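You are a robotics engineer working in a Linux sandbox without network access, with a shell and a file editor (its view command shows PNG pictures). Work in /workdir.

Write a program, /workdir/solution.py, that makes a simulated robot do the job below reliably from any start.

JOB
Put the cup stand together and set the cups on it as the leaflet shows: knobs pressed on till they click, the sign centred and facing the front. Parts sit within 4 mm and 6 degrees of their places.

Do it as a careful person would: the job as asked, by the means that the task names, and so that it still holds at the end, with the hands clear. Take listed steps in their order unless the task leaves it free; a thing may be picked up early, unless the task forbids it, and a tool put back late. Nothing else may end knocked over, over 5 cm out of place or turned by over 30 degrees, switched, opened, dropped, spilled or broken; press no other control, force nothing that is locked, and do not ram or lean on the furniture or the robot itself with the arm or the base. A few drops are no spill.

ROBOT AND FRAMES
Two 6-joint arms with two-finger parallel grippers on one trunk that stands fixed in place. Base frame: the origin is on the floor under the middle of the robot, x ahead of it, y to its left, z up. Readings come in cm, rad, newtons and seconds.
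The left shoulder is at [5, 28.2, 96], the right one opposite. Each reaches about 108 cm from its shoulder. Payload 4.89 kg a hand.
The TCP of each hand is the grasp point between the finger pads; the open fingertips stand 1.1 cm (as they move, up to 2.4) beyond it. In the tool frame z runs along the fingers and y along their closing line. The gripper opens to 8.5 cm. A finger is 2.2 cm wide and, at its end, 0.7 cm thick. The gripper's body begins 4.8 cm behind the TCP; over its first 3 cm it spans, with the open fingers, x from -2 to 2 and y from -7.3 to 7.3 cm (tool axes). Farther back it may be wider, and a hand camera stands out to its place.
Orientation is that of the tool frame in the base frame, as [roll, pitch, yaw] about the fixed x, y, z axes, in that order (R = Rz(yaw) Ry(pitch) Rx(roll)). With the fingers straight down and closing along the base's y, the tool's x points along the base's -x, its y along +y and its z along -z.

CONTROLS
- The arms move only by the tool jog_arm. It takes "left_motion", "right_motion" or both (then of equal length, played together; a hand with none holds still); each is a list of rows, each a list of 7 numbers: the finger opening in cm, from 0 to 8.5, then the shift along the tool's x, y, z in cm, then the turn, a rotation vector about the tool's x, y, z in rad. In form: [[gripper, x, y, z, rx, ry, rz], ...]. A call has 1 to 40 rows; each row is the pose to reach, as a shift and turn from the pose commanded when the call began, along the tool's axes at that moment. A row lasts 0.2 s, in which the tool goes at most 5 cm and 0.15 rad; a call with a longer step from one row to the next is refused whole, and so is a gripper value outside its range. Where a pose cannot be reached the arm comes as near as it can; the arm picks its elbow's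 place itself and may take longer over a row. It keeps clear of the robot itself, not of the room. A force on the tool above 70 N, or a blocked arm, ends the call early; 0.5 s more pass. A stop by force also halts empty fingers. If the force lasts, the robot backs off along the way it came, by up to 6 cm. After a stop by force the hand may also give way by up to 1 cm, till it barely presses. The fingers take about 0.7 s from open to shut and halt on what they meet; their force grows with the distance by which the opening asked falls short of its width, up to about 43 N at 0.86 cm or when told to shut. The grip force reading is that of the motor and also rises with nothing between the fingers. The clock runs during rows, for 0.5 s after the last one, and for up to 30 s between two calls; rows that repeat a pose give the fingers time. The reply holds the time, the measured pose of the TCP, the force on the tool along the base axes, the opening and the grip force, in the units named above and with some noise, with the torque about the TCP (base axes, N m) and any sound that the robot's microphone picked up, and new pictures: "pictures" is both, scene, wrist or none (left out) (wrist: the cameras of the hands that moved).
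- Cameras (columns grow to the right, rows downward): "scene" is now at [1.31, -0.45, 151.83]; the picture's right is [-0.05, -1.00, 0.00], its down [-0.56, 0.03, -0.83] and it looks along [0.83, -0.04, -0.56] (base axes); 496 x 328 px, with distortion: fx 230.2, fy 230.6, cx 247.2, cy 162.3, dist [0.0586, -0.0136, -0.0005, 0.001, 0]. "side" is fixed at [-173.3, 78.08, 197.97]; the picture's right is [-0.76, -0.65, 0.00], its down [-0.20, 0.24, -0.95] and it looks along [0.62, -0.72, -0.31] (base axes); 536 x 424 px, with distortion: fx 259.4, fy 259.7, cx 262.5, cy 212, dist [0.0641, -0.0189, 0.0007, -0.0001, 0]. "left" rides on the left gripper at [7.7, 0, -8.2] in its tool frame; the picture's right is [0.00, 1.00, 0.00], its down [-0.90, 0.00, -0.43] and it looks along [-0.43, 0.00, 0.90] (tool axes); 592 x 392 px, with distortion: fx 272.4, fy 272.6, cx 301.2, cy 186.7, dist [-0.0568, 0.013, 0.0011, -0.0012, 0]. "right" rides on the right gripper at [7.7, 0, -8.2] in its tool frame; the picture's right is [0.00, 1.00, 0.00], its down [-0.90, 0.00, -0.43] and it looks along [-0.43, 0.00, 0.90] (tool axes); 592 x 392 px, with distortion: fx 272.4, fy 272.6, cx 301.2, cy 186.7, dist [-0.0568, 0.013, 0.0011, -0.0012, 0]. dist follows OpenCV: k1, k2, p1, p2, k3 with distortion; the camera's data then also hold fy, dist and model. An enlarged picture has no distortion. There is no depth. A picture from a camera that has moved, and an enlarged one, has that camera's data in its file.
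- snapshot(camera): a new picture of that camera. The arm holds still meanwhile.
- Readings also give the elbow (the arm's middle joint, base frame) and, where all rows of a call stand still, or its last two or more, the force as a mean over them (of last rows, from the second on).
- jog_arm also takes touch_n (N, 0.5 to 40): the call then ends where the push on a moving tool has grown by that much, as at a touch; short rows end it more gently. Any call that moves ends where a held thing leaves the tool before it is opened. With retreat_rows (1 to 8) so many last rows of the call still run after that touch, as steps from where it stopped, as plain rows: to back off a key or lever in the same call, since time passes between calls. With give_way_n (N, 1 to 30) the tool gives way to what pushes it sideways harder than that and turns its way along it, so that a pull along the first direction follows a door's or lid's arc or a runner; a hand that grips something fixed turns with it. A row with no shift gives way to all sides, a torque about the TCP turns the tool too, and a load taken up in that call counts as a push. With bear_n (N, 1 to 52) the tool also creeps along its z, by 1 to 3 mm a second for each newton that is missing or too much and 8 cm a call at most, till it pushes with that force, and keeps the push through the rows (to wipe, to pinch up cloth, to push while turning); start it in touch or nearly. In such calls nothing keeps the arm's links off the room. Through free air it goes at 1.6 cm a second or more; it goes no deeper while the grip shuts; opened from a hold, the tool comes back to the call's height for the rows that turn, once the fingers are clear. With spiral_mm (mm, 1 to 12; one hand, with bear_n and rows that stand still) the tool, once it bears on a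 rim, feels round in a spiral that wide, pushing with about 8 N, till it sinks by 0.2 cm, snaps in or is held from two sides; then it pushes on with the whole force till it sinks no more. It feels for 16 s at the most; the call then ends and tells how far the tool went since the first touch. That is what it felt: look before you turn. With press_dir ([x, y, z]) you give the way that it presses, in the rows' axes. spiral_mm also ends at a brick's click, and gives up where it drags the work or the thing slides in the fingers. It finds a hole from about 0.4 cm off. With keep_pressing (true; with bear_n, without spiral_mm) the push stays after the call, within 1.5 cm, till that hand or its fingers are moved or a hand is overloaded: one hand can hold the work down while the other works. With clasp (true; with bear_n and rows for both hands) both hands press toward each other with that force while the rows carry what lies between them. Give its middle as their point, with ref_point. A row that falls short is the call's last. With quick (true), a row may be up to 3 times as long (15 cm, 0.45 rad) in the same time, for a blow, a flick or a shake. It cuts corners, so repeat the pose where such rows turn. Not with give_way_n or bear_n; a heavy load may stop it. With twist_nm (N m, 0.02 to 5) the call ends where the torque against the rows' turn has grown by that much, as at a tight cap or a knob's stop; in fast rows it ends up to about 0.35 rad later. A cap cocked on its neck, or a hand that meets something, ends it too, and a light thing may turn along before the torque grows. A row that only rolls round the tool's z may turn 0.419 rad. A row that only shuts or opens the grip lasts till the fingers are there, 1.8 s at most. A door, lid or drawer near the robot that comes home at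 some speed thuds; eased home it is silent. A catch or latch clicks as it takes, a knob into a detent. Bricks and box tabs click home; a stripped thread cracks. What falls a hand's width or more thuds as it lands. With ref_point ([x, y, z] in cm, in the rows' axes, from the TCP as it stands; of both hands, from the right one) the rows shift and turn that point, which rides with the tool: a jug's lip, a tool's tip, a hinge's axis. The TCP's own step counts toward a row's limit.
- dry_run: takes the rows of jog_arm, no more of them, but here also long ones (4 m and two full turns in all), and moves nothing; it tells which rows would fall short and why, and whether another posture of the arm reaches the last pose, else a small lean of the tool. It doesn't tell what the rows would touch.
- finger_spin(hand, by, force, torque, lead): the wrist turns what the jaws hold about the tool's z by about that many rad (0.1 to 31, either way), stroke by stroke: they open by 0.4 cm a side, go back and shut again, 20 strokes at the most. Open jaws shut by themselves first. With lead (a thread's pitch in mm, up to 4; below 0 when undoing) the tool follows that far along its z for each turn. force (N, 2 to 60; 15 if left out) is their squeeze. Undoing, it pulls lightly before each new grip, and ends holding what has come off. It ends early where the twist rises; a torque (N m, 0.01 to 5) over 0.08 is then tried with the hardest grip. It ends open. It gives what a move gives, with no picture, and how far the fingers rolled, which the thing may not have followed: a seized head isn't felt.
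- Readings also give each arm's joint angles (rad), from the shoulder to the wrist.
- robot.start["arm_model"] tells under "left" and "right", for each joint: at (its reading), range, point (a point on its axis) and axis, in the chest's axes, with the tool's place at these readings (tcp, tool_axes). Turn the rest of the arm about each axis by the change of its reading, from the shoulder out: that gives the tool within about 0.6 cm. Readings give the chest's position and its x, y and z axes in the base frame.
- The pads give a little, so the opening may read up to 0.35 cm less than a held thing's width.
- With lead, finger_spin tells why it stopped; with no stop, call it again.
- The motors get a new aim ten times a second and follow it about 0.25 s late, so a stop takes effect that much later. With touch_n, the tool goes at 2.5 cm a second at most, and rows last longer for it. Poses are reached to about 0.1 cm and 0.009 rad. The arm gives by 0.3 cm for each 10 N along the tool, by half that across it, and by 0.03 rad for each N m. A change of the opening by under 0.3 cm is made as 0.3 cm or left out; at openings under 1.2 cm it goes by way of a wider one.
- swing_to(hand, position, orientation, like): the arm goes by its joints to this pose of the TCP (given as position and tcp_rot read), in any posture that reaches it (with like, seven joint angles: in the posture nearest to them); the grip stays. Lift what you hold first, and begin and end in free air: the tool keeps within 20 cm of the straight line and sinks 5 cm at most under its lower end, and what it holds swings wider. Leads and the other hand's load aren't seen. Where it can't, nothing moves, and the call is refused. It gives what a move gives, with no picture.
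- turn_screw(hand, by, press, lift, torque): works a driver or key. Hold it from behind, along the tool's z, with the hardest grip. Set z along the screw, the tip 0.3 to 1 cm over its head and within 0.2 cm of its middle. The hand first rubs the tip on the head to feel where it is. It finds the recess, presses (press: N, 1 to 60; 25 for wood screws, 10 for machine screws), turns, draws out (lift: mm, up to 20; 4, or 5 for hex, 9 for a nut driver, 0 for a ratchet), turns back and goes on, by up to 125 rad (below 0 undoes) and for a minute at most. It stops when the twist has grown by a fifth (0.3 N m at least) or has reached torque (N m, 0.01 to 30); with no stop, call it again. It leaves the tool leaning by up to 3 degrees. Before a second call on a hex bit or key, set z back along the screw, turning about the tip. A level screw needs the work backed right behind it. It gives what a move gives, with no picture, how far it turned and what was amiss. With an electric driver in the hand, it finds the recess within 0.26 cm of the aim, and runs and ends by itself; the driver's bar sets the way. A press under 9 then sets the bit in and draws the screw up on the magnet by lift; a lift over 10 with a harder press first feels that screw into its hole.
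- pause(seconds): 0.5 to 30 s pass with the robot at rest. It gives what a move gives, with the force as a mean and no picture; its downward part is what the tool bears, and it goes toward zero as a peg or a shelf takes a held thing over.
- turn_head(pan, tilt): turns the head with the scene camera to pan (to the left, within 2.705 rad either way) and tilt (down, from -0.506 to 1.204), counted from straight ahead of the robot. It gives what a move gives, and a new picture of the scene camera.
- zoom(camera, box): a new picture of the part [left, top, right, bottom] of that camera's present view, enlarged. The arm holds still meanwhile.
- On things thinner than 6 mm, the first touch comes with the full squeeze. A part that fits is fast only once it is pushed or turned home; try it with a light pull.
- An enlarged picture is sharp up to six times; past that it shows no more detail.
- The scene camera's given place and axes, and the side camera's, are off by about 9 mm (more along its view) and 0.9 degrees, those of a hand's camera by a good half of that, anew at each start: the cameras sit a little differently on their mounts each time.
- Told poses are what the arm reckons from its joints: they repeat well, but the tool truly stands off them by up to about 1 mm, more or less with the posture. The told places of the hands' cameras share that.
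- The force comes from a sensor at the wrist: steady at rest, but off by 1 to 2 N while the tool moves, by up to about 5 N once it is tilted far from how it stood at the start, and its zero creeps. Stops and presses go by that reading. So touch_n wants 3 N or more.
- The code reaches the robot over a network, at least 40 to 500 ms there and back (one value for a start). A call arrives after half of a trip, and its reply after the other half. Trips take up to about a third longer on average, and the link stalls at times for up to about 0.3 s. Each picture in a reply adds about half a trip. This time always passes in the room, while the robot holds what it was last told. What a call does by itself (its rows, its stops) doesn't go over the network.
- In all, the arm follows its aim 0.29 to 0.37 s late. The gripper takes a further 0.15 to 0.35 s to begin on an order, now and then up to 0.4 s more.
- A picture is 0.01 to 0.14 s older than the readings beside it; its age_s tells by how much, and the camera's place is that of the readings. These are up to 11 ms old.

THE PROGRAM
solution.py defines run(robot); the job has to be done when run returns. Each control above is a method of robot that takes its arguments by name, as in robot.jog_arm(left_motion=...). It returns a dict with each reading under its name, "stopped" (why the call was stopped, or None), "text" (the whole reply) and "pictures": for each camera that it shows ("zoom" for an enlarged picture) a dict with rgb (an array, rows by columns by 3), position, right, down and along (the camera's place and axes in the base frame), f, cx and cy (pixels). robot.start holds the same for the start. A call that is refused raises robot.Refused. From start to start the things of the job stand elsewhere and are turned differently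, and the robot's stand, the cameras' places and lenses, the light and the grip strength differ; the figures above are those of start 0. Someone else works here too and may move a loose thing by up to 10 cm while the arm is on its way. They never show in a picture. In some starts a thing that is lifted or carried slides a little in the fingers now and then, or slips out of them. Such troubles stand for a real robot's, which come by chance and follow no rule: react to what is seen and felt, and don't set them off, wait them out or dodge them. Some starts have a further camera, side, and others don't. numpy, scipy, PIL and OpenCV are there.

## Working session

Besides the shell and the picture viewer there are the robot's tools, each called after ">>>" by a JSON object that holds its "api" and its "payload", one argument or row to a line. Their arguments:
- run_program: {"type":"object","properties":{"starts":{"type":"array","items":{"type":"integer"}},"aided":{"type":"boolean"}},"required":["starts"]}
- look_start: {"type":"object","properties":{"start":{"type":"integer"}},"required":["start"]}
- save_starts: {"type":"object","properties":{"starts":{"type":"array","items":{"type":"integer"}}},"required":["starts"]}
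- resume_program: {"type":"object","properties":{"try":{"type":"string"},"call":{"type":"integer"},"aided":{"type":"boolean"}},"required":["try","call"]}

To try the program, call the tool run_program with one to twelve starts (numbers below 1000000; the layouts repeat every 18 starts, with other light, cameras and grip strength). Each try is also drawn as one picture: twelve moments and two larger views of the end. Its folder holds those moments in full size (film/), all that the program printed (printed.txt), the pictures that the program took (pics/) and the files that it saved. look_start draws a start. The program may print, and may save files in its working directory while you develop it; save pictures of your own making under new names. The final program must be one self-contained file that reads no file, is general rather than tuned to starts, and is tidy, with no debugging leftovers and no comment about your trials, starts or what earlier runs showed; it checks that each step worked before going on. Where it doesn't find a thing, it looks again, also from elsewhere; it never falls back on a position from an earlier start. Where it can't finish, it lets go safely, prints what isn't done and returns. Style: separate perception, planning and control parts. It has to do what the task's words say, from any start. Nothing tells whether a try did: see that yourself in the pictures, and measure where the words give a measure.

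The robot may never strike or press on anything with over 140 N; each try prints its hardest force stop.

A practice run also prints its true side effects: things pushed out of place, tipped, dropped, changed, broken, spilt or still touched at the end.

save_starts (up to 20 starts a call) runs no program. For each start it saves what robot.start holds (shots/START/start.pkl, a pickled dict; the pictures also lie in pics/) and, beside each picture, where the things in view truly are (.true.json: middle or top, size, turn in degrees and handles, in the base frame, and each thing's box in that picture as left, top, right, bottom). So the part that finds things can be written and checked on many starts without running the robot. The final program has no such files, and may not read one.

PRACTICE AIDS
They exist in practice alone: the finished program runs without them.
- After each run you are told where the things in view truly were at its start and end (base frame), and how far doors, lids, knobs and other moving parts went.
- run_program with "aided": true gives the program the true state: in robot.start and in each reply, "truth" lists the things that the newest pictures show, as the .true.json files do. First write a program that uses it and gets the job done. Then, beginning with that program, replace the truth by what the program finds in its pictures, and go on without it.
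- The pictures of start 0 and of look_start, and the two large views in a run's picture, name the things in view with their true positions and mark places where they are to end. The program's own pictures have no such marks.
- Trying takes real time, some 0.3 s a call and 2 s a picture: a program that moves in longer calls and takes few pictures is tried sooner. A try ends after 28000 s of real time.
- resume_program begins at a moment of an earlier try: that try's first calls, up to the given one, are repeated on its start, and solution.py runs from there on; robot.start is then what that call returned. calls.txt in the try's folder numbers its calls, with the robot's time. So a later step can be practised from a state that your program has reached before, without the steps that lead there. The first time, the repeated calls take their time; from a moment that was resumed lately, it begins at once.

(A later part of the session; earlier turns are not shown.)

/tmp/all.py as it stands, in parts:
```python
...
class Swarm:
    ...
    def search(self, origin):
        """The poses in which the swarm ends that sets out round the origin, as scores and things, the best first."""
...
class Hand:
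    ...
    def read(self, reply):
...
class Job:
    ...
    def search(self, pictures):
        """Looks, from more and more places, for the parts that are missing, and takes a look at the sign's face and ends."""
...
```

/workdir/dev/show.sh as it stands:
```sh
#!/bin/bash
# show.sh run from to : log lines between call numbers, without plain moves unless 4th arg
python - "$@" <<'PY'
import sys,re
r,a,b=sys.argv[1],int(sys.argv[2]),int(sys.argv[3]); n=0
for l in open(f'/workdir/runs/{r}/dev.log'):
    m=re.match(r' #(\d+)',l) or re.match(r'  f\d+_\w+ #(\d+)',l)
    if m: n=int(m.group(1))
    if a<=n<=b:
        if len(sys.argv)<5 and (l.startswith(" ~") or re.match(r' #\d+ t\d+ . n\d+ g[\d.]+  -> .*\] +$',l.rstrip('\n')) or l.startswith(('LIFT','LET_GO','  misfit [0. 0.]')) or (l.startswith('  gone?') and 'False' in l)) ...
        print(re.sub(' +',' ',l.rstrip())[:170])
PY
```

```bash
cd /workdir && dev/show.sh 024_start180 40 85 all | cut -c1-190; echo; cat runs/024_start180/printed.txt; for r in runs/02[234]_*; do echo $r $(grep -c "^SET_ASIDE knob" $r/dev.log) $(grep -c "^BRING knob" $r/dev.log) $(cat $r/printed.txt | tr '\n' ' '| cut -c1-400); done
```

```text
 #40 t135 l n6 g3.5 {'touch_n': 5.0} -> [63.13 -8.64 75.61] op 3.51 F [0.2, 0.1, 1.4] T [-0.02, 0.04, 0.01]
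 #41 t137 l n1 g0.0 -> [63.13 -8.64 75.6 ] op 1.77 F [-0.1, 0.0, 1.5] T [0.0, -0.02, 0.01]
LIFT
 #42 t139 l n7 g0.0 -> [63.13 -8.62 78.53] op 1.77 F [0.3, -0.3, -0.5] T [0.05, 0.06, 0.0]
PUT_DOWN [65.2 24. 72.93]
 #43 t146 l n29 g0.0 -> [65.26 23.99 81.63] op 1.77 F [0.1, -0.9, 1.1] T [0.12, 0.02, 0.01]
 #44 t148 l n3 g0.0 {'touch_n': 12.5} -> [65.2 24. 76.86] op 1.77 F [-0.1, 0.3, 0.8] T [-0.05, -0.01, 0.02]
 f003_heldknob #45 sup 1.00/1.00 n 8 d [-0.03 0. -0.01 0. -0. 0. ] OK
 #46 t150 l n2 g0.0 -> [65.2 24.01 76.87] op 1.77 F [0.2, 0.8, 0.9] T [-0.12, 0.02, 0.01]
 #47 t154 l n15 g0.0 {'touch_n': 5.0} -> [65.19 24. 75.62] op 1.77 F [-0.6, -0.1, 1.4] T [-0.01, -0.02, 0.02] stopped in row 15 (left hand): TOUCH
 #48 t155 l n1 g3.5 -> [65.19 24. 75.62] op 3.48 F [-0.4, 0.4, 0.8] T [-0.05, -0.03, 0.01]
 #49 t157 l n6 g3.5 -> [65.2 23.98 80.12] op 3.48 F [0.5, 0.3, 0.1] T [-0.06, 0.08, -0.01]
 f004_knob #50 sup 1.00/1.00 n 24 d [0.03 0.01 0. 0. 0. 1.88] OK
SET_ASIDE knob left cost 0.1 grip [0. 0. 2.64] tilt 0.00
TAKE knob left cost 0.1 grip [0. 0. 2.64] tilt 0.00
 #51 t163 l n21 g3.5 -> [63.17 6.95 79.98] op 3.48 F [0.2, 0.9, 0.3] T [-0.13, 0.04, 0.0]
 f005_knob #52 sup 1.00/1.00 n 24 d [0.02 0.03 0. 0. 0. 1.5 ] OK
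 #53 t165 l n3 g3.5 -> [63.27 6.95 78.6 ] op 3.48 F [-0.2, 0.4, 1.2] T [-0.07, 0.0, 0.01]
 #54 t167 l n7 g3.5 {'touch_n': 5.0} -> [63.19 7.03 75.61] op 3.48 F [0.7, -0.1, 0.9] T [0.01, 0.11, 0.01]
 #55 t169 l n1 g0.0 -> [63.18 7.02 75.61] op 1.8 F [0.7, -0.2, 1.2] T [0.02, 0.1, 0.02]
LIFT
 #56 t171 l n7 g0.0 -> [63.16 7.01 78.56] op 1.8 F [-0.1, -0.5, -0.3] T [0.06, 0.01, -0.01]
PUT_DOWN [65.2 30.8 72.93]
 #57 t176 l n16 g0.0 -> [65.19 30.77 81.54] op 1.8 F [0.1, -1.8, 0.5] T [0.25, 0.0, 0.0]
 #58 t178 l n3 g0.0 {'touch_n': 12.5} -> [65.21 30.76 76.87] op 1.8 F [-0.3, -0.4, 1.3] T [0.05, -0.04, 0.01]
 f006_heldknob #59 sup 1.00/1.00 n 9 d [-0.07 0.05 -0.01 0. -0.01 0. ] OK
 #60 t180 l n2 g0.0 -> [65.13 30.77 76.9 ] op 1.8 F [0.5, 0.1, 0.9] T [-0.03, 0.09, 0.02]
 #61 t184 l n15 g0.0 {'touch_n': 5.0} -> [65.15 30.78 75.63] op 1.8 F [-0.2, 0.1, 0.9] T [-0.05, -0.01, 0.02] stopped in row 14 (left hand): TOUCH
 #62 t185 l n1 g3.5 -> [65.15 30.78 75.63] op 3.48 F [-0.1, 0.5, 0.9] T [-0.09, -0.01, 0.02]
 #63 t187 l n6 g3.5 -> [65.12 30.77 80.04] op 3.48 F [0.3, -0.4, -0.2] T [0.06, 0.04, -0.01]
 f007_knob #64 sup 1.00/1.00 n 24 d [0.04 0.01 0. 0. 0. 1.96] OK
SET_ASIDE knob right cost 0.8 grip [-0.22 0. 2.78] tilt 0.15
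TAKE knob right cost 0.8 grip [-0.22 0. 2.78] tilt 0.15
 #65 t195 l n12 g3.5 -> [ 49.92 42.12 114.08] op 3.48 F [0.5, -0.1, 0.4] T [0.01, 0.09, 0.02]
 #66 t198 r n9 g3.5 -> [ 59.36 -18.84 94.28] op 3.51 F [-0.3, 0.4, -0.4] T [-0.06, -0.05, -0.02]
 #67 t207 r n6 g3.5 {'touch_n': 12.5} -> [66.04 -2.21 80.22] op 3.51 F [-0.1, 1.1, -1.0] T [-0.14, -0.03, -0.03]
 f008_knob #68 sup 1.00/1.00 n 24 d [-0.04 -0.02 0. 0. 0. 1.45] OK
 #69 t209 r n3 g3.5 -> [65.89 -2.24 78.72] op 3.51 F [0.1, 0.5, 0.0] T [-0.06, 0.02, 0.0]
 #70 t211 r n7 g3.5 {'touch_n': 5.0} -> [66.02 -2.14 75.69] op 3.51 F [-0.3, 0.5, -0.6] T [-0.05, -0.06, -0.02]
 #71 t213 r n1 g0.0 -> [66.01 -2.13 75.71] op 1.77 F [-0.5, 0.3, -0.6] T [-0.04, -0.07, -0.02]
LIFT
 #72 t215 r n7 g0.0 -> [66.01 -2.12 78.71] op 1.77 F [0.2, 1.0, -1.1] T [-0.13, 0.02, -0.04]
PUT_DOWN [ 68.8 -26.4 72.93]
 #73 t218 r n19 g0.0 -> [66.26 -4.64 88.67] op 0.0 F [-0.4, 0.8, -0.8] T [-0.1, -0.05, -0.03] stopped in row 7 (right hand): the held thing left the tool {'heard': 'thud,
SETBACK stopped in row 7 (right hand): the held thing left the tool; the commanded pose is now the measured one
LAY_DOWN
 #74 t219 r n1 g0.0 -> [66.26 -4.66 88.68] op 0.0 F [-0.2, 0.7, -1.1] T [-0.08, -0.03, -0.02] {'heard': 'thud, thud, thud, thud'}
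 #75 t220 r n1 g3.5 -> [66.26 -4.66 88.67] op 3.48 F [0.0, 0.7, -0.9] T [-0.09, -0.01, -0.02]
 #76 t222 r n6 g3.5 -> [66.24 -4.7 93.2 ] op 3.48 F [-0.1, 0.7, -1.0] T [-0.09, -0.04, -0.05]
LAY_DOWN
LOOK_AGAIN
 #77 t226 r n13 g3.5 -> [ 49.97 -41.96 113.93] op 3.48 F [-0.2, 0.9, -1.0] T [-0.12, -0.05, -0.05]
 #78 t228 l n4 g3.5 -> [ 58.06 36.96 113.96] op 3.48 F [-0.2, 0.3, 0.6] T [-0.05, 0.01, 0.01]
 #80 t231 l n10 g3.5 -> [ 61.86 8.98 114.04] op 3.48 F [0.5, -0.1, 1.6] T [0.0, 0.13, 0.02]
 #82 t234 l n12 g3.5 -> [ 50.05 42.06 113.84] op 3.48 F [0.7, -0.4, 0.8] T [0.05, 0.14, 0.05]
 #83 t236 r n4 g3.5 -> [ 58.02 -47.12 113.9 ] op 3.48 F [-0.7, 0.9, -1.1] T [-0.13, -0.12, -0.05]
 #85 t239 r n10 g3.5 -> [ 61.92 -18.98 114.15] op 3.48 F [0.1, 0.5, -0.7] T [-0.07, -0.02, -0.03]

 many setbacks")
                                                             ^^^^^^^^^^^^^^^^^^^^^^^^^^^^^^^^^^^^^^^
RuntimeError: too many setbacks

calls 447 real 1580 setbacks ['#73 stopped in row 7 (right hand): the held thing left the tool; the commanded pose is now the measu', '#280 a knob was not found', '#315 a knob was not found', '#345 a knob was not found', '#381 a knob was not found', '#411 a knob was not found', '#447 a knob was not found']
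runs/022_start146 3 0 Stopped, because a shelf was not found. Not in place: 3 x shelf calls 956 real 4616 setbacks ['#54 the knob is not where it was', '#106 retry DROP side', '#109 dropped', '#166 stopped in row 7 (right hand): the held thing left the tool; the commanded pose is now the meas', '#224 retry DROP shelf', '#227 dropped', '#331 a shelf was not found', '#427 a shelf was not found', '#535 a shelf was not fou
runs/022_start147 4 0 Stopped, because a sign was not found. Not in place: 1 x sign calls 919 real 4663 setbacks ['#187 the shelf is not where it was', '#231 stopped in row 5 (left hand): the held thing left the tool; the commanded pose is now the measu', '#262 stopped in row 12 (left hand): the held thing left the tool; the commanded pose is now the meas', '#357 retry DROP post', '#360 dropped', '#431 retry DROP sign'
runs/022_start148 6 0 Stopped, because the shelf cannot be brought to its seat. Not in place: 1 x shelf calls 474 real 2236 setbacks ['#161 retry DROP side', '#164 dropped', '#193 stopped in row 5 (right hand): the held thing left the tool; the commanded pose is now the meas', '#292 retry DROP shelf', '#295 dropped', '#342 retry DROP shelf', '#345 dropped', '#365 the shelf cannot be brought to its seat', '#383 the shel
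runs/022_start149 6 0 calls 412 real 1499 setbacks ['#126 the knob has left the fingers', '#216 retry DROP side', '#219 dropped', '#295 retry DROP shelf', '#298 dropped', '#356 retry DROP shelf', '#359 dropped']
runs/022_start150 6 0 Stopped, because a sign was not found. Not in place: 1 x sign calls 904 real 4362 setbacks ['#238 the shelf is not where it was', '#316 retry DROP post', '#319 dropped', '#413 retry DROP sign', '#416 dropped', '#489 a sign was not found', '#559 a sign was not found', '#629 a sign was not found', '#699 a sign was not found', '#769 a sign was not found', '#839 a sign was not found', '#903 a sign was
runs/022_start151 6 0 Stopped, because a post was not found. Not in place: 2 x post, 1 x sign calls 861 real 4030 setbacks ['#270 retry DROP post', '#273 dropped', '#364 a post was not found', '#452 a post was not found', '#504 the post cannot be brought to its seat', '#594 a post was not found', '#682 a post was not found', '#772 a post was not found', '#860 a post was not found']
runs/022_start152 6 0 calls 370 real 1432 setbacks ['#156 retry DROP side', '#159 dropped', '#247 retry DROP shelf', '#250 dropped', '#298 retry DROP shelf', '#301 dropped']
runs/022_start153 5 0 Stopped, because a knob cannot be set aside. Not in place: 2 x side, 3 x shelf, 2 x post, 1 x sign calls 283 real 5621 setbacks ['#115 the knob cannot be set down', '#144 a knob cannot be set aside', '#162 a knob cannot be set aside', '#186 a knob cannot be set aside', '#210 a knob cannot be set aside', '#228 a knob cannot be set aside', '#246 a knob cannot be set aside', '#264 a knob cannot be se
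runs/022_start154 7 0 Stopped, because a post was not found. Not in place: 1 x post, 1 x sign calls 965 real 4257 setbacks ['#88 the knob is not where it was', '#340 retry DROP post', '#343 dropped', '#434 a post was not found', '#522 a post was not found', '#610 a post was not found', '#700 a post was not found', '#788 a post was not found', '#876 a post was not found', '#964 a post was not found']
runs/022_start155 5 0 Stopped, because a sign was not found. Not in place: 1 x sign calls 1163 real 5132 setbacks ['#181 the shelf is not where it was', '#218 retry shelf', '#273 retry DROP post', '#276 dropped', '#386 retry DROP sign', '#389 dropped', '#476 a sign was not found', '#560 a sign was not found', '#695 a sign was not found', '#827 a sign was not found', '#941 a sign was not found', '#1048 a sign was not fo
runs/022_start156 2 0 Stopped, because a shelf was not found. Not in place: 2 x shelf calls 546 real 2526 setbacks ['#129 retry DROP side', '#132 dropped', '#203 retry DROP shelf', '#206 dropped', '#233 the shelf cannot be brought to its seat', '#257 the shelf cannot be brought to its seat', '#323 a shelf was not found', '#383 a shelf was not found', '#407 the shelf cannot be brought to its seat', '#479 a shelf was not
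runs/022_start157 5 0 Stopped, because a sign was not found. Not in place: 1 x sign calls 1235 real 5216 setbacks ['#223 the shelf is not where it was', '#270 retry DROP post', '#273 dropped', '#390 retry DROP sign', '#393 dropped', '#510 a sign was not found', '#640 a sign was not found', '#764 a sign was not found', '#880 a sign was not found', '#996 a sign was not found', '#1112 a sign was not found', '#1234 a sign
runs/023_start158 6 6 many setbacks") ^^^^^^^^^^^^^^^^^^^^^^^^^^^^^^^^^^^^^^^ RuntimeError: too many setbacks calls 474 real 1402 setbacks ['#330 stopped in row 7 (right hand): the held thing left the tool; the commanded pose is now the meas', '#385 the knob cannot be brought to its seat', '#402 the knob cannot be brought to its seat', '#420 the knob cannot
runs/023_start159 5 6 calls 597 real 1689 setbacks []
runs/023_start160 6 6 calls 598 real 1647 setbacks []
runs/023_start161 6 6 calls 612 real 1713 setbacks []
runs/023_start162 0 0 many setbacks") ^^^^^^^^^^^^^^^^^^^^^^^^^^^^^^^^^^^^^^^ RuntimeError: too many setbacks calls 635 real 2035 setbacks ['#89 the arm fell short', '#236 a shelf was not found', '#344 the shelf is not where it was', '#425 a shelf was not found', '#493 a shelf was not found', '#561 a shelf was not found', '#635 a shelf was not found']
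runs/023_start163 6 6 calls 600 real 1864 setbacks ['#73 the knob is not where it was']
runs/023_start164 2 6 calls 597 real 1690 setbacks ['#195 stopped in row 6 (right hand): the held thing left the tool; the commanded pose is now the meas']
runs/023_start165 7 6 calls 684 real 2015 setbacks ['#37 the knob is not where it was', '#239 stopped in row 6 (left hand): the held thing left the tool; the commanded pose is now the measu']
runs/023_start166 6 7 calls 728 real 2796 setbacks ['#38 the knob is not where it was', '#307 the knob has left the fingers', '#400 the knob cannot be brought to its seat']
runs/023_start167 6 7 calls 649 real 1858 setbacks ['#316 the knob is not where it was']
runs/023_start168 6 6 calls 656 real 1822 setbacks ['#182 the side is not seen to sit well']
runs/023_start169 6 6 calls 620 real 1773 setbacks []
runs/024_start170 7 7 calls 664 real 2129 setbacks ['#111 the knob has left the fingers', '#297 the knob is not where it was']
runs/024_start171 5 7 calls 664 real 2129 setbacks ['#293 the knob is not where it was', '#404 stopped in row 14 (right hand): the force on the tool changed by as much as was asked; the comm', '#409 stopped in row 7 (right hand): the force on the tool changed by as much as was asked; the comma']
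runs/024_start172 6 6 calls 633 real 2530 setbacks ['#66 the knob is not where it was', '#359 a knob lies where it cannot be taken well']
runs/024_start173 3 6 calls 572 real 1747 setbacks []
runs/024_start174 2 6 calls 562 real 1744 setbacks ['#38 the knob is not where it was']
runs/024_start175 5 6 calls 696 real 2058 setbacks []
runs/024_start176 6 0 many setbacks") ^^^^^^^^^^^^^^^^^^^^^^^^^^^^^^^^^^^^^^^ RuntimeError: too many setbacks calls 503 real 2989 setbacks ['#58 stopped in row 12 (left hand): the held thing left the tool; the commanded pose is now the measu', '#104 stopped in row 16 (right hand): the held thing left the tool; the commanded pose is now the mea', '#188 the b
runs/024_start177 6 6 calls 655 real 1979 setbacks ['#255 the shelf is not where it was']
runs/024_start178 8 6 calls 680 real 2117 setbacks ['#38 the knob is not where it was', '#129 stopped in row 9 (left hand): the held thing left the tool; the commanded pose is now the measu']
runs/024_start179 7 6 calls 644 real 1900 setbacks ['#120 the knob is not where it was']
runs/024_start180 6 0 many setbacks") ^^^^^^^^^^^^^^^^^^^^^^^^^^^^^^^^^^^^^^^ RuntimeError: too many setbacks calls 447 real 1580 setbacks ['#73 stopped in row 7 (right hand): the held thing left the tool; the commanded pose is now the measu', '#280 a knob was not found', '#315 a knob was not found', '#345 a knob was not found', '#381 a knob was not found',
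runs/024_start181 5 6 calls 622 real 1848 setbacks []
```

```bash
cd /workdir && cat > /tmp/slips.py <<'E'
import re,glob,collections
runs=sorted(glob.glob('runs/01[4-9]_*')+glob.glob('runs/02[0-4]_*'))
tot=collections.Counter(); ev=[]
for r in runs:
    try: L=open(r+'/dev.log').read().split('\n')
    except: continue
    name=None; first=False; t0=t=0; n=0; forced=False; kind=None
    for l in L:
        m=re.match(r'(BRING|SET_ASIDE) (?:red |white |green )?(\w+) ',l)
        if m: kind=m.group(1); name=m.group(2); forced=False
        m=re.match(r' #(\d+) t(\d+) ',l)
        if m: t=int(m.group(2)); call=int(m.group(1))
        if l.startswith('LIFT') and name: tot[name,kind]+=1; first=True; t0=t; n+=1
        if l.startswith('DROP'): forced=True; first=False
        if 'left the tool' in l and l.startswith(' #') and not forced:
            ev.append((name,kind,r[5:],call,n,'OUT',re.search(r'-> (\[.*?\])',l).group(1),t-t0)); first=False
        if 'has left the fingers' in l or 'did not come up' in l: ev.append((name,kind,r[5:],call,n,'GONE','',t-t0)); first=False
        m=re.match(r'  f\d+_held(\w+) #(\d+) sup (\S+) n (\d+) d \[(.*?)\] (\w+)',l)
        if m and first:
            d=[float(x) for x in m.group(5).split()]; first=False
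            s=(d[0]**2+d[1]**2+d[2]**2)**.5
            if s>.25 or m.group(6)=='BAD': ev.append((name,kind,r[5:],call,n,'slide %.2f'%s+m.group(6),str(d),t-t0))
print(tot,len(runs))
for e in sorted(ev): print(*e)
E
python /tmp/slips.py | cut -c1-150
```

```text
Counter({('knob', 'SET_ASIDE'): 474, ('knob', 'BRING'): 368, ('cup', 'BRING'): 337, ('shelf', 'BRING'): 241, ('side', 'BRING'): 185, ('post', 'BRING')
cup BRING 016_start114 403 23 slide 0.38OK [0.24, 0.01, -0.3, 0.0, 0.46, 0.0] 9
cup BRING 016_start119 406 21 slide 0.25OK [-0.04, -0.03, 0.25, -0.01, -13.43, -0.01] 8
cup BRING 016_start121 414 23 slide 0.30OK [0.17, -0.03, -0.25, 0.01, 1.08, -0.03] 10
cup BRING 016_start122 399 23 slide 0.40OK [0.08, 0.02, -0.39, -0.06, 0.34, 0.0] 10
cup BRING 016_start122 453 26 slide 0.42OK [0.25, 0.04, -0.33, -0.05, -0.24, 0.0] 8
cup BRING 016_start124 400 21 slide 0.36OK [0.2, -0.02, -0.3, 0.04, 0.94, -0.0] 7
cup BRING 016_start124 433 23 slide 0.33OK [0.26, -0.03, -0.2, 0.03, 2.34, 0.01] 11
cup BRING 016_start124 454 24 slide 0.37OK [0.15, -0.02, -0.34, 0.03, 0.05, -0.04] 9
cup BRING 018_start120 399 20 slide 0.47OK [0.27, 0.0, 0.39, -0.04, -0.04, -0.0] 14
cup BRING 021_start115 666 29 slide 0.27OK [0.15, 0.04, -0.22, -3.35, -0.98, -0.01] 13
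cup BRING 021_start138 501 20 slide 0.36OK [0.23, 0.01, 0.28, -0.15, 0.1, 0.0] 15
cup BRING 021_start144 979 26 slide 0.29OK [0.14, -0.03, -0.25, 2.61, 0.1, -0.0] 13
cup BRING 024_start174 484 19 slide 0.29OK [0.23, 0.05, 0.17, -0.02, 0.09, 0.0] 13
knob BRING 016_start115 297 17 slide 0.38OK [-0.18, -0.01, 0.34, 0.02, -5.75, -0.0] 6
knob BRING 016_start121 230 13 slide 0.28OK [-0.21, -0.01, 0.19, 0.0, 0.37, -0.0] 6
knob BRING 018_start117 344 16 slide 0.00BAD [0.0, -0.0, 0.0, 0.0, 0.0, 0.0] 15
knob BRING 018_start119 380 18 slide 0.27OK [-0.1, -0.12, 0.22, 0.0, -1.53, 0.0] 12
knob BRING 020_start115 365 16 slide 0.26OK [-0.08, -0.13, 0.21, 0.0, -0.87, 0.0] 11
knob BRING 020_start131 429 18 slide 0.25OK [-0.22, -0.02, 0.12, 0.0, -1.62, -0.0] 16
knob BRING 021_start144 375 17 slide 0.26OK [-0.13, 0.02, 0.23, -0.0, -1.86, 0.0] 11
knob BRING 023_start158 330 15 OUT [ 70.89 -14.43  90.22] 4
knob BRING 023_start166 252 9 slide 0.36OK [-0.25, 0.05, 0.25, -0.01, -0.14, 0.0] 10
knob BRING 023_start166 306 12 GONE  8
knob BRING 024_start172 315 13 slide 0.26OK [-0.14, 0.1, 0.19, 0.0, -1.53, -0.0] 9
knob BRING 024_start177 388 17 slide 0.64OK [-0.25, 0.0, 0.59, -0.0, -8.61, -0.0] 13
knob SET_ASIDE 016_start115 93 5 slide 0.00BAD [0.0, 0.0, 0.0, 0.0, 0.0, -0.0] 7
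knob SET_ASIDE 016_start119 67 3 slide 0.45OK [-0.29, -0.01, 0.35, 0.01, -0.76, -0.0] 4
knob SET_ASIDE 018_start117 455 20 slide 0.00BAD [0.0, 0.0, 0.0, -0.0, 0.0, 0.0] 12
knob SET_ASIDE 021_start115 58 2 slide 0.00BAD [-0.0, 0.0, 0.0, -0.0, 0.0, -0.0] 8
knob SET_ASIDE 021_start115 107 4 slide 0.40OK [-0.07, -0.04, 0.39, 0.0, -4.01, 0.0] 8
knob SET_ASIDE 021_start130 58 2 slide 0.44OK [-0.01, -0.02, 0.44, 0.0, -5.25, 0.0] 10
knob SET_ASIDE 021_start134 44 1 slide 0.57OK [-0.21, 0.01, -0.53, 0.0, 2.53, -0.0] 9
knob SET_ASIDE 022_start149 125 6 GONE  14
knob SET_ASIDE 022_start151 91 4 slide 0.00BAD [0.0, 0.0, 0.0, -0.0, -0.0, -0.0] 13
knob SET_ASIDE 022_start151 107 5 slide 0.50OK [-0.27, 0.02, 0.42, -0.0, 9.46, -0.0] 12
knob SET_ASIDE 022_start152 44 1 slide 0.00BAD [0.0, 0.0, 0.0, -0.0, 0.0, 0.0] 9
knob SET_ASIDE 022_start152 59 2 slide 0.00BAD [0.0, 0.0, 0.0, -0.0, -0.0, -0.0] 9
knob SET_ASIDE 022_start152 74 3 slide 0.00BAD [0.0, 0.0, 0.0, 0.0, -0.0, -0.0] 9
knob SET_ASIDE 022_start152 110 5 slide 0.00BAD [0.0, 0.0, 0.0, -0.0, -0.0, 0.0] 12
knob SET_ASIDE 024_start170 110 5 GONE  12
knob SET_ASIDE 024_start172 111 4 slide 0.28OK [-0.18, 0.14, 0.16, 0.0, 3.7, 0.0] 6
knob SET_ASIDE 024_start176 58 2 OUT [ 71.36 -12.12  78.64] 6
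knob SET_ASIDE 024_start176 104 4 OUT [ 71.09 -13.27  92.68] 6
knob SET_ASIDE 024_start178 129 5 OUT [73.15  7.   81.67] 5
knob SET_ASIDE 024_start179 77 3 slide 0.26OK [-0.16, 0.02, 0.21, -0.0, -10.48, 0.0] 7
knob SET_ASIDE 024_start180 73 3 OUT [66.26 -4.64 88.67] 5
post BRING 018_start125 355 19 slide 1.13OK [0.19, 0.03, 1.11, 0.1, -1.1, 0.01] 14
post BRING 020_start131 444 19 slide 0.31OK [0.08, 0.02, 0.3, 0.01, 0.74, 0.0] 26
post BRING 021_start143 355 15 OUT [ 82.73 -18.26 108.19] 7
post BRING 023_start164 339 15 slide 0.27OK [-0.03, -0.03, 0.27, 0.05, 2.2, 0.01] 26
post BRING 024_start175 417 18 slide 0.31OK [0.11, -0.02, 0.29, 0.06, 2.59, -0.04] 22
post BRING 024_start179 402 18 slide 0.40OK [0.22, 0.06, -0.33, 0.01, -0.05, 0.01] 25
post SET_ASIDE 020_start130 1072 21 slide 0.00BAD [-0.0, 0.0, 0.0, -0.0, -0.0, -0.0] 23
shelf BRING 016_start124 211 11 slide 0.27OK [0.14, 0.0, 0.23, -0.0, 4.78, 0.03] 8
shelf BRING 018_start117 272 12 slide 0.35OK [0.03, 0.02, 0.35, -0.01, 4.38, -0.07] 9
shelf BRING 020_start115 230 9 OUT [84.42 21.28 91.54] 4
shelf BRING 020_start117 255 9 GONE  2
shelf BRING 020_start117 255 9 OUT [84.35 17.8  78.42] 2
shelf BRING 021_start115 264 11 GONE  2
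shelf BRING 021_start115 264 11 OUT [82.76 11.94 78.13] 2
shelf BRING 021_start115 295 12 OUT [82.73 11.87 87.82] 4
shelf BRING 021_start130 243 10 OUT [80.37 14.82 92.45] 6
shelf BRING 021_start134 237 9 GONE  2
shelf BRING 021_start134 237 9 OUT [77.76 25.69 78.17] 2
shelf BRING 021_start134 309 11 OUT [77.6  26.01 87.72] 4
shelf BRING 021_start143 164 5 slide 0.26OK [-0.11, 0.01, 0.23, -0.04, 4.07, 0.06] 15
shelf BRING 021_start145 256 10 OUT [80.89 31.98 92.07] 5
shelf BRING 022_start147 231 8 OUT [81.81 41.28 86.92] 4
shelf BRING 022_start147 262 9 OUT [82.71 20.98 92.54] 5
shelf BRING 022_start149 330 12 slide 0.00BAD [0.0, 0.0, 0.0, 0.0, -0.0, -0.0] 23
shelf BRING 023_start164 195 7 OUT [78.3  15.39 88.96] 5
shelf BRING 023_start165 239 9 OUT [81.76 41.19 88.56] 4
shelf BRING 023_start169 226 9 slide 0.61OK [0.09, -0.05, 0.6, -0.0, 0.3, -0.08] 15
shelf BRING 024_start178 315 12 slide 0.44OK [0.27, 0.02, 0.35, -0.01, 2.83, -0.04] 15
side BRING 016_start113 130 7 OUT [78.84 -2.55 85.64] 6
side BRING 016_start113 170 8 slide 0.33OK [0.07, -0.08, 0.31, -0.1, -4.75, -0.22] 8
side BRING 016_start113 273 10 slide 0.30OK [0.12, -0.09, -0.26, -0.23, 2.1, -0.12] 3
side BRING 016_start116 208 8 slide 1.08OK [0.21, -0.01, -1.06, 0.09, 1.16, -0.16] 15
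side BRING 016_start116 253 9 slide 0.00BAD [-0.0, -0.0, 0.0, 0.0, 0.0, -0.0] 15
side BRING 016_start116 298 10 slide 1.42OK [0.56, 0.01, -1.3, 0.1, 1.41, -0.02] 15
side BRING 016_start119 91 4 slide 0.00BAD [0.0, 0.0, -0.0, -0.0, 0.0, 0.0] 5
side BRING 016_start120 76 3 OUT [83.67 -2.79 85.63] 5
side BRING 016_start120 116 4 slide 1.25OK [0.12, -0.08, 1.24, 0.11, -8.37, -0.33] 7
side BRING 016_start123 146 7 slide 0.38OK [0.04, -0.09, 0.37, -0.15, 1.45, -0.46] 5
side BRING 016_start123 238 8 slide 0.41OK [0.25, -0.08, -0.31, -0.04, -13.56, -0.34] 15
side BRING 018_start117 133 6 OUT [65.03 -2.7  89.32] 18
side BRING 020_start125 152 7 slide 1.36OK [0.26, -0.01, 1.33, -0.08, 0.46, 0.04] 10
side BRING 020_start125 193 8 slide 0.30OK [0.0, -0.03, 0.3, -0.1, -3.96, 0.08] 14
side BRING 021_start141 132 6 slide 0.28OK [0.14, -0.02, 0.24, 0.01, -2.81, -0.06] 9
side BRING 022_start146 166 5 OUT [ 83.   -23.52  86.69] 14
side BRING 022_start148 193 8 OUT [ 83.84 -10.94  89.75] 4
side BRING 023_start165 209 8 slide 2.37OK [0.17, 0.02, 2.36, 0.01, -0.28, 0.02] 14
side BRING 023_start166 158 5 slide 0.35OK [0.14, -0.01, 0.32, 0.0, -4.16, -0.01] 14
side BRING 023_start169 194 8 slide 0.27OK [0.09, -0.01, 0.25, 0.06, -2.74, -0.07] 15
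sign BRING 016_start122 349 20 slide 0.31OK [-0.17, 0.04, 0.26, 0.02, 2.11, 0.19] 7
sign BRING 018_start115 385 20 slide 0.60OK [0.04, -0.03, 0.6, -0.19, -4.57, 0.13] 10
sign BRING 018_start115 420 21 slide 0.60OK [0.04, -0.03, 0.6, -0.19, -5.04, 0.07] 9
sign BRING 018_start115 497 23 slide 1.13OK [-0.05, -0.03, 1.13, -0.23, -7.43, 0.11] 9
```

```bash
cd /workdir && cat dev/src/d3_scene.py
```

```text
# ---- What is known of the room ----


class Scene:
    """The table, the base, the other things on it and the parts that are in their seats."""

    def __init__(self, height):
        self.height = height
        self.table = self.bare = self.centre = self.base = self.leaflet = None
        self.things, self.last_seen = [], {}
        self.steps = leaflet_steps()
        self.seats = [seat for step in self.steps for seat in step]

    def stand(self):
        return [self.base] + [seat.part for seat in self.seats if seat.part]

    def empty_seats(self):
        return [seat for seat in self.seats if not seat.part]

    def place_of(self, seat):
        """The seat's pose in the room.  The sign's follows the slots, as the posts have some play."""
        place = self.base.pose @ seat.pose
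        slots = [apply(inverse(place) @ thing.pose, (0, 0, 18.5)) for thing in self.stand() if thing.shape is POST]
        if seat.shape is SIGN and len(slots) == 2:
            (x0, y0, _), (x1, y1, _) = slots
            return place @ upright(0, (y0 + y1) / 2, 0, math.atan((y1 - y0) / (x1 - x0)))
        return place

    def others(self, *left_out):
        return [thing for thing in self.things if thing not in left_out]

    def packed_with(self, rack):
        """A rack or holder and the parts that stand in it."""
        return [rack] + [thing for thing in self.others(rack) if rack.solid().contains(thing.pose[None, :3, 3])[0]]

    def forget(self, thing):
        self.things, self.last_seen[thing.name] = [self.base] + self.others(self.base, thing), thing.pose
        for seat in self.seats:
            seat.part = None if seat.part is thing else seat.part

    def with_only(self, *things):
        scene = copy.copy(self)
        scene.things = list(things)
        return scene

    def foreseen(self, site, seat):
        """The scene as it will be when the base is at the site and it is this seat's turn."""
        earlier = self.seats[:self.seats.index(seat)]
        used_up = {other.shape for other in earlier} - {seat.shape}
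        return self.with_only(Thing(BASE, site), *[Thing(other.shape, site @ other.pose) for other in earlier],
                              *[thing for thing in self.others(*self.stand()) if thing.shape not in used_up])

    def loose(self, seat):
        """The parts that could go into the seat."""
        return [thing for thing in self.others(*self.stand()) if (thing.shape, thing.colour) == (seat.shape, seat.colour)]

    def berths(self, part):
        """The free places in the rack, in the holder and on the stand that are made for such a part."""
        places = [thing.pose @ place for thing in self.things for shape, place in PACKED.get(thing.shape, [])
                  if shape is part.shape] + [self.place_of(seat) for seat in self.seats if seat.shape is part.shape]
        twins = [thing for thing in self.others(part) if thing.shape is part.shape]
        return [place for place in places if all(misfit(twin, place)[0] > 1.5 for twin in twins)]

    def riders(self):
        """The loose parts that lie on the stand."""
        room = Solid.of(((-13.2, 13.2), (-11.4, 11.4), (0, 30))).moved(self.base.pose)
        return [thing for thing in self.others(*self.stand()) if thing.shape in FALLEN and thing.solid().gap(room) < 0]

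    def inset(self, points):
        """How far inside the table's outline the points lie."""
        start, way = self.table, unit(np.roll(self.table, -1, 0) - self.table)
        return ((points[..., None, :2] - start) * way[:, ::-1] * (-1, 1)).sum(-1).min(-1)

    def furniture(self):
        """The table, the leaflet, and the chest that stands back from the table's right front corner."""
        front, right = self.table.min(0)
        solid = Solid.of(((front, 140), (right, 140), (self.height - 5, self.height)),
                         ((front + 26, 140), (right - 100, right - 3.5), (0, self.height + 22)),
                         ((front + 23, 140), (right - 100, right - 17), (0, self.height + 22)))
        return solid + self.leaflet.solid() if self.leaflet else solid

    def obstacles(self, *left_out):
        return Solid.union([self.furniture()] + [thing.solid() for thing in self.others(*left_out)])

    def open_area(self, *left_out):
        """The cells of the table, round the base, on which no known thing stands."""
        area = (self.inset(GRID) > 0.5) & (np.linalg.norm(GRID - self.centre, axis=2) < 62) & (GRID[..., 0] < 120)
        if self.leaflet:
            area &= ~covered(Solid.of(((-23, 23), (-3, 50), (0, 1))).moved(self.leaflet.pose))
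        return area & ~covered(Solid.union(thing.solid() for thing in self.others(*left_out)).grown(0.6))

    def floors(self):
        """The levels over the table on which a part may have come to lie, each with its cells."""
        floors = {0.0: self.open_area(*self.things)}
        for thing in self.things:
            if thing.shape in (BASE, SHELF, RACK):
                level = round(2 * (thing.corners()[:, 2].max() - self.height)) / 2
                floors[level] = floors.get(level, False) | covered(thing.solid().grown(1.0))
        return floors


def base_sightings(survey, scene):
    """Where the base may be, the likeliest first.  The cameras are not calibrated yet, so its turn is left open."""
    def merit(candidate):
        score, place = candidate
        bases = [Thing(BASE, place @ upright(0, 0, 0, yaw)) for yaw in (0, QUARTER)]
        return score * max(sum(fit([base], [picture], (2, 2, 1, 0, 0, 0.1), 2.0).support for picture in survey.pictures)
                           for base in bases)

    candidates = survey.candidates([Thing(BASE, np.eye(4))], scene.inset(GRID) > 5, 2)
    return [Thing(BASE, place) for _, place in sorted(candidates, key=merit, reverse=True)]


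def base_guesses(base, pictures):
    """Poses near that of the base for a range of table heights, the likeliest first."""
    survey, near = Survey(pictures, base.pose[2, 3]), np.linalg.norm(GRID - base.pose[:2, 3], axis=2) < 8
    guesses = [(score, place @ shift(z=lift - 0.7)) for lift in range(-3, 5)
               for score, place in survey.candidates([Thing(BASE, shift(z=lift))], near, 1)]
    return [place for _, place in sorted(guesses, key=lambda guess: -guess[0])]


def calibrate(base, albums):
    """Finds both the base and each camera's place on its hand, from a list of pictures by each.  False if it cannot."""
    def adjust(pictures, height_spread, slacks):
        hand = pictures[0].hand
        for slack in slacks:
            match = fit([base], pictures, (2, 2, height_spread, 0, 0, 0.2), slack,
                        mount_spread=(0.6,) * 3 + (0.012,) * 3, pads=slack < 0.4)
            hand.mount, base.pose = hand.mount @ match.mount, match.motion @ base.pose
        return match.support

    first, second = albums
    first[0].hand.mount = second[0].hand.mount = np.eye(4)
    tries = []
    for guess in base_guesses(base, first + second):
        first[0].hand.mount, base.pose = np.eye(4), guess
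        for slacks in ((1.6, 0.5), (0.5,), (0.5,)):
            tries.append((adjust(first, 2.0, slacks), first[0].hand.mount, base.pose))
            base.pose = base.pose @ upright(0, 0, 0, math.pi)
        if max(entry[0] for entry in tries) > 0.92:
            break
    _, first[0].hand.mount, base.pose = max(tries, key=lambda entry: entry[0])
    adjust(first, 2.0, [0.3])
    height = base.pose[2, 3]
    adjust(second, 2.0, (1.6, 0.5, 0.3))
    base.pose = shift(z=(height - base.pose[2, 3]) / 2) @ base.pose
    return min([adjust(album, 0, [0.3]) for album in albums]) > 0.8


def find_leaflet(survey, scene):
    near = np.linalg.norm(GRID - scene.base.pose[:2, 3], axis=2) < 32
    score, place = survey.candidates([Thing(LEAFLET_FOOT, np.eye(4))], near, 1)[0]
    if score > 0.25:
        return Thing(LEAFLET, place @ upright(0, 0, 0, 0 if place[0, 1] > 0 else math.pi))


def find_packed(survey, scene, shape):
    """Adds to the scene the rack or the holder, if it still lacks it, and the parts that stand in it."""
    if not any(thing.shape is shape for thing in scene.things):
        group = [Thing(shape, np.eye(4))] + [Thing(*entry) for entry in PACKED[shape]]
        for _, things in survey.find(group, scene.open_area()):
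            scene.things += things
    survey.look_past([thing for thing in scene.things if thing.shape in (SIDE, POST, SIGN)])


def find_upright(survey, scene, shape):
    """Adds to the scene the parts of this shape that stand upright on the table."""
    for seat in (step[0] for step in scene.steps if step[0].shape is shape):
        for _, things in survey.find([Thing(shape, np.eye(4), seat.colour)], scene.open_area(), missing(scene, seat)):
            scene.things += things


def find_kit(survey, scene):
    """Adds to the scene what is laid out on the table.  The shelves come early, lest one be taken for the holder."""
    for shape in (RACK, SHELF, HOLDER, CUP, KNOB):
        (find_packed if shape in PACKED else find_upright)(survey, scene, shape)


def missing(scene, seat):
    """How many parts of the seat's kind are not accounted for."""
    return sum(other.name == seat.name and not other.part for other in scene.seats) - len(scene.loose(seat))


def distinct(sightings, gap):
    """Of scores and things, the best first, those that are not near a better one."""
    kept = []
    for score, thing in sorted(sightings, key=lambda sighting: -sighting[0]):
        if all(norm(thing.middle() - other.middle()) > gap for _, other in kept):
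            kept.append((score, thing))
    return kept


def level_guesses(survey, scene, kind, near):
    """Scores and poses of such a part lying level, whichever way up and on whatever floor."""
    for level, cells in scene.floors().items():
        survey.look_past([thing for thing in scene.things if set(made_of(thing)) & set(made_of(kind, True))
                          or thing.corners()[:, 2].max() > scene.height + level + 3])
        for rest, area in itertools.product([resting(kind.shape)] + FALLEN[kind.shape], (near, ~near)):
            thing = kind.moved(shift(z=level) @ rest)
            for score, place in survey.candidates([thing], cells & area, 2):
                if score > FAINTEST_SIGHTING:
                    yield score * (1 if area is near else 0.4), thing.moved(place)


def stray_sightings(survey, scene, seat):
    """Where a missing part for the seat may be; the likeliest first."""
    kind = Thing(seat.shape, np.eye(4), seat.colour)
    origin = kind.moved(scene.last_seen.get(kind.name, scene.base.pose)).middle()
    near = np.linalg.norm(GRID - origin[:2], axis=2) < (24 if kind.name in scene.last_seen else 45)
    guesses, sightings = list(level_guesses(survey, scene, kind, near)), []
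    if seat.shape.symmetry <= 2:
        allowed = (scene.bare & near).astype(np.uint8)
        guesses += distinct(Swarm(survey, scene.things, kind, cv2.dilate(allowed, np.ones((9, 9))) > 0).search(origin), 1.5)[:6]
    for score, thing in guesses:
        match = fit([thing], survey.pictures, FREE, 1.2, scene.things)
        sightings.append((score * match.support ** 2, thing.moved(match.motion)))
    for place in scene.berths(kind):
        match = fit([kind.moved(place)], survey.pictures, IN_SEAT, 0.8, scene.things)
        if match.good:
            sightings.append((match.support, kind.moved(match.motion @ place)))
    return [thing for _, thing in distinct([entry for entry in sightings if entry[0] > 0.03 and fits_in(scene, entry[1], 1.0)], 4)]


def fits_in(scene, thing, tolerance):
    """Whether the thing could be there, given where the table and the other things are."""
    if any(misfit(thing, place)[0] < 1.5 for place in scene.berths(thing)):
        return True
    for other in scene.others(thing):
        hollowed = other.shape in (BASE, RACK, HOLDER)
        if other.solid().contains(thing.middle()[None])[0] if hollowed else thing.solid().gap(other.solid()) < -tolerance:
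            return False
    return thing.corners()[:, 2].min() > scene.height - tolerance


def identify(scene, thing, pictures):
    """Works out from close pictures how a stray part lies.  False if it is not there."""
    pivot = shift(*thing.middle())
    if np.ptp(thing.shape.corners, axis=0).max() < 6:
        floor = upright(*pivot[:2, 3], thing.corners()[:, 2].min())
        rests = [resting(thing.shape, pitch=k * math.pi / 4) for k in (0, 1, 3)] + FALLEN[thing.shape]
        rests = [Thing(thing.shape, rest) for rest in rests]
        guesses = [floor @ upright(0, 0, 0, yaw) @ rest.pose @ inverse(thing.pose)
                   for rest in rests for yaw in yaws_of(rest, math.pi / 6)]
    else:
        flips = [half_turn(thing.shape, axis) for axis in range(3)]
        if thing.shape is POST:
            flips += [flip @ upright(0, 0, 0, QUARTER) for flip in flips[1:]]
        guesses = [about(thing.pose, flip) for flip in flips if thing.shape is SHELF or (thing.pose @ flip)[2, 2] > -0.5]
        guesses += tilts(thing, 0.15) + nudges(thing) * (thing.shape is SIGN)
    found = any([track(scene, [thing], pictures, FREE, slack, guesses=some) for slack, some in ((1.2, guesses), (0.3, []))])
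    found = found and (thing.shape is KNOB or fit([thing], pictures, STEADY, 0.1, scene.others(thing)).support > 0.7)
    if thing.shape is SIGN and thing.is_fallen() and scene.last_seen.get(thing.name, thing.pose)[:, 0] @ thing.pose[:, 0] < 0:
        thing.pose = thing.pose @ half_turn(SIGN, 1)
    return found and fits_in(scene, thing, 0.5) and looks_like(thing, pictures)


def looks_like(thing, pictures):
    """Whether the pictures show the thing's material where it is."""
    shares = []
    for picture in pictures:
        chance = materials(picture)
        inside = picture.mask(thing.shape.screen.moved(thing.pose)) & ~picture.mask(picture.screen)
        shares += [sum(chance[name][inside].mean() for name in made_of(thing))] if inside.any() else []
    return max(shares, default=0) > 0.25


# ---- Keeping up with what moves ----

STEADY = (0.02, 0.02, 0.02, 0.002, 0.002, 0.002)
SETTLED = (0.15, 0.15, 0, 0, 0, 0.006)
IN_SEAT = (0.3, 0.3, 0.3, 0.1, 0.1, 0.05)
HELD = (0.09, 0.1, 0.07, 0.004, 0.005, 0.004)
SLIPPED = (0.6, 0.1, 0.6, 0.006, 0.15, 0.006)


def track(scene, things, pictures, spread, slack, pivot=None, guesses=()):
    """Corrects the poses of things that move as one, trying each guessed motion too.  False if they are not found."""
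    best, best_merit = None, 0.0
    for guess, bonus in [(np.eye(4), 0.02)] + [(guess, 0.0) for guess in guesses]:
        match = fit([thing.moved(guess) for thing in things], pictures, spread, slack, scene.others(*things), pivot)
        if match.good and match.merit + bonus > best_merit:
            best, best_merit = match.motion @ guess, match.merit + bonus
    for thing in things if best is not None else []:
        thing.pose = best @ thing.pose
    return best is not None


def find_again(scene, thing, picture):
    """Corrects a thing's pose from just above it.  Seen so, edge on, the sign's ends are too faint to go by."""
    before = thing.pose
    found = track(scene, [thing], [picture], ON_TABLE, 0.8)
    if thing.shape is SIGN and not thing.is_fallen():
        thing.pose = thing.pose @ shift((inverse(thing.pose) @ before)[0, 3])
    return found


def slips(shape):
    """The ways in which the part may have moved between the pads, each with its spread and its unlikelihood.

    The hand's camera sees the sign edge on, so it can tell only how far that one is off to the side.
    """
    if shape is SIGN:
        return [((0, aside, 0, 0, 0, 0), HELD, abs(aside) / 3) for aside in (0, -0.15, 0.15)]
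    turns = [(0, swing) for swing in (0, -0.09, 0.09, -0.2, 0.2)] + [(-0.12, 0), (0.12, 0)] * (shape is CUP)
    downs = (0, 0.5, 1.0) + (1.6, 2.3) * (shape in (SIDE, POST))
    spread = np.maximum(SLIPPED, (0, 0, 0, 0.1 * (shape is CUP), 0, 0))
    return [((0,) * 6, HELD, 0.0)] + [((0, 0, down, cant, swing, 0), spread, 0.08 + 0.05 * down + 0.2 * math.hypot(cant, swing))
                                      for down in downs for cant, swing in turns]


def track_load(scene, thing, pictures, pads):
    """Corrects the pose of a thing in the fingers, whose pads touch it at that pose.  False if it is not found."""
    best, best_merit = None, 0.0
    for slip, spread, doubt in slips(thing.shape):
        guess = about(pads, twist(slip))
        match = fit([thing.moved(guess)], pictures, spread, 0.6, scene.others(thing), pads)
        if match.good and match.merit - doubt > best_merit:
            best, best_merit = match.motion @ guess, match.merit - doubt
    if best is not None:
        thing.pose = best @ thing.pose
    return best is not None


def relocate(scene, group, survey):
    """Follows a group of things that may have been pushed about, but not turned by much.  False if it is not found."""
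    anchor = group[0].pose
    near = np.linalg.norm(GRID - anchor[:2, 3], axis=2) < 20
    yaws = yaw_of(anchor) + np.arange(-0.6, 0.61, 0.06)
    places = survey.candidates([thing.moved(inverse(anchor)) for thing in group], near, 2, yaws)
    guesses = [place @ inverse(anchor) for score, place in places if score > FAINTEST_SIGHTING]
    return track(scene, group, survey.pictures, ON_TABLE, 1.0, guesses=guesses)


def is_gone(scene, thing, pictures):
    """Whether the pictures show the thing's place without it."""
    match = fit([thing], pictures, (0.15, 0.15, 0.1, 0.01, 0.01, 0.01), 0.4, scene.others(thing))
    return match.seen >= 10 and match.support < 0.42


def refresh(scene, pictures):
    """Brings the scene up to date: follows what is about in its place and forgets what is not."""
    survey = Survey(pictures, scene.height)
    groups = [scene.stand()] + [scene.packed_with(thing) for thing in scene.things if thing.shape in PACKED]
    for group in groups:
        relocate(scene, group, survey)
    held = [thing for group in groups for thing in group[1:] if thing.shape is not KNOB]
    for thing in held + scene.others(*itertools.chain(*groups)):
        if (thing in held or not track(scene, [thing], pictures, ON_TABLE, 0.8)) and is_gone(scene, thing, pictures):
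            scene.forget(thing)


def like_pose(shape, place, present):
    """Of the poses in which the part looks the same at that place, the one nearest to the present one."""
    spin = yaw_of(inverse(place) @ present)
    return place @ upright(0, 0, 0, spin if shape.symmetry > 2 else spin - wrap(spin, 2 * math.pi / shape.symmetry))


def misfit(thing, place):
    """How far the thing's middle is off from that place, and by what angle it is turned against it."""
    error = inverse(like_pose(thing.shape, place, thing.pose)) @ thing.pose
    middle = apply(inverse(thing.pose), thing.middle())
    return norm(apply(error, middle) - middle), norm(turn_vector(error[:3, :3]))


def is_seated(seat, place, thing):
    off, angle = misfit(thing, place)
    return off < 0.3 and angle < 0.07 and lean_of(inverse(place) @ thing.pose) < seat.lean


def tilts(thing, angle):
    """Motions that lean the thing to four sides about its middle."""
    pivot = pose(thing.middle(), None if thing.is_fallen() else thing.pose[:3, :3])
    return [about(pivot, twist((0, 0, 0, x, y, 0))) for x, y in ((angle, 0), (-angle, 0), (0, angle), (0, -angle))]


def nudges(thing):
    """Motions that shift the thing along its length."""
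    return [about(thing.pose, shift(x)) for x in (-1.2, -0.6, 0.6, 1.2)]


def half_turn(shape, axis):
    """Half a turn about one of the part's own axes through its middle."""
    return about(shift(*Thing(shape, np.eye(4)).middle()), pose(rotation=turn(math.pi * np.eye(3)[axis])))


def face_print(sign, picture):
    """Turns the sign's pose about if the face that the picture shows is not what that pose makes it."""
    side = np.sign(apply(inverse(sign.pose), picture.pose[:3, 3])[1])
    points = np.array([(x, 0.27 * side, z) for x in np.arange(-7, 7, 0.13) for z in np.arange(2, 3.6, 0.2)])
    share = face_shows(picture, sign, points, ["red", "dark wood"])
    if share is not None and (share > 0.08) == (side > 0):
        sign.pose = sign.pose @ half_turn(SIGN, 0 if sign.is_fallen() else 2)
    return share is not None
```

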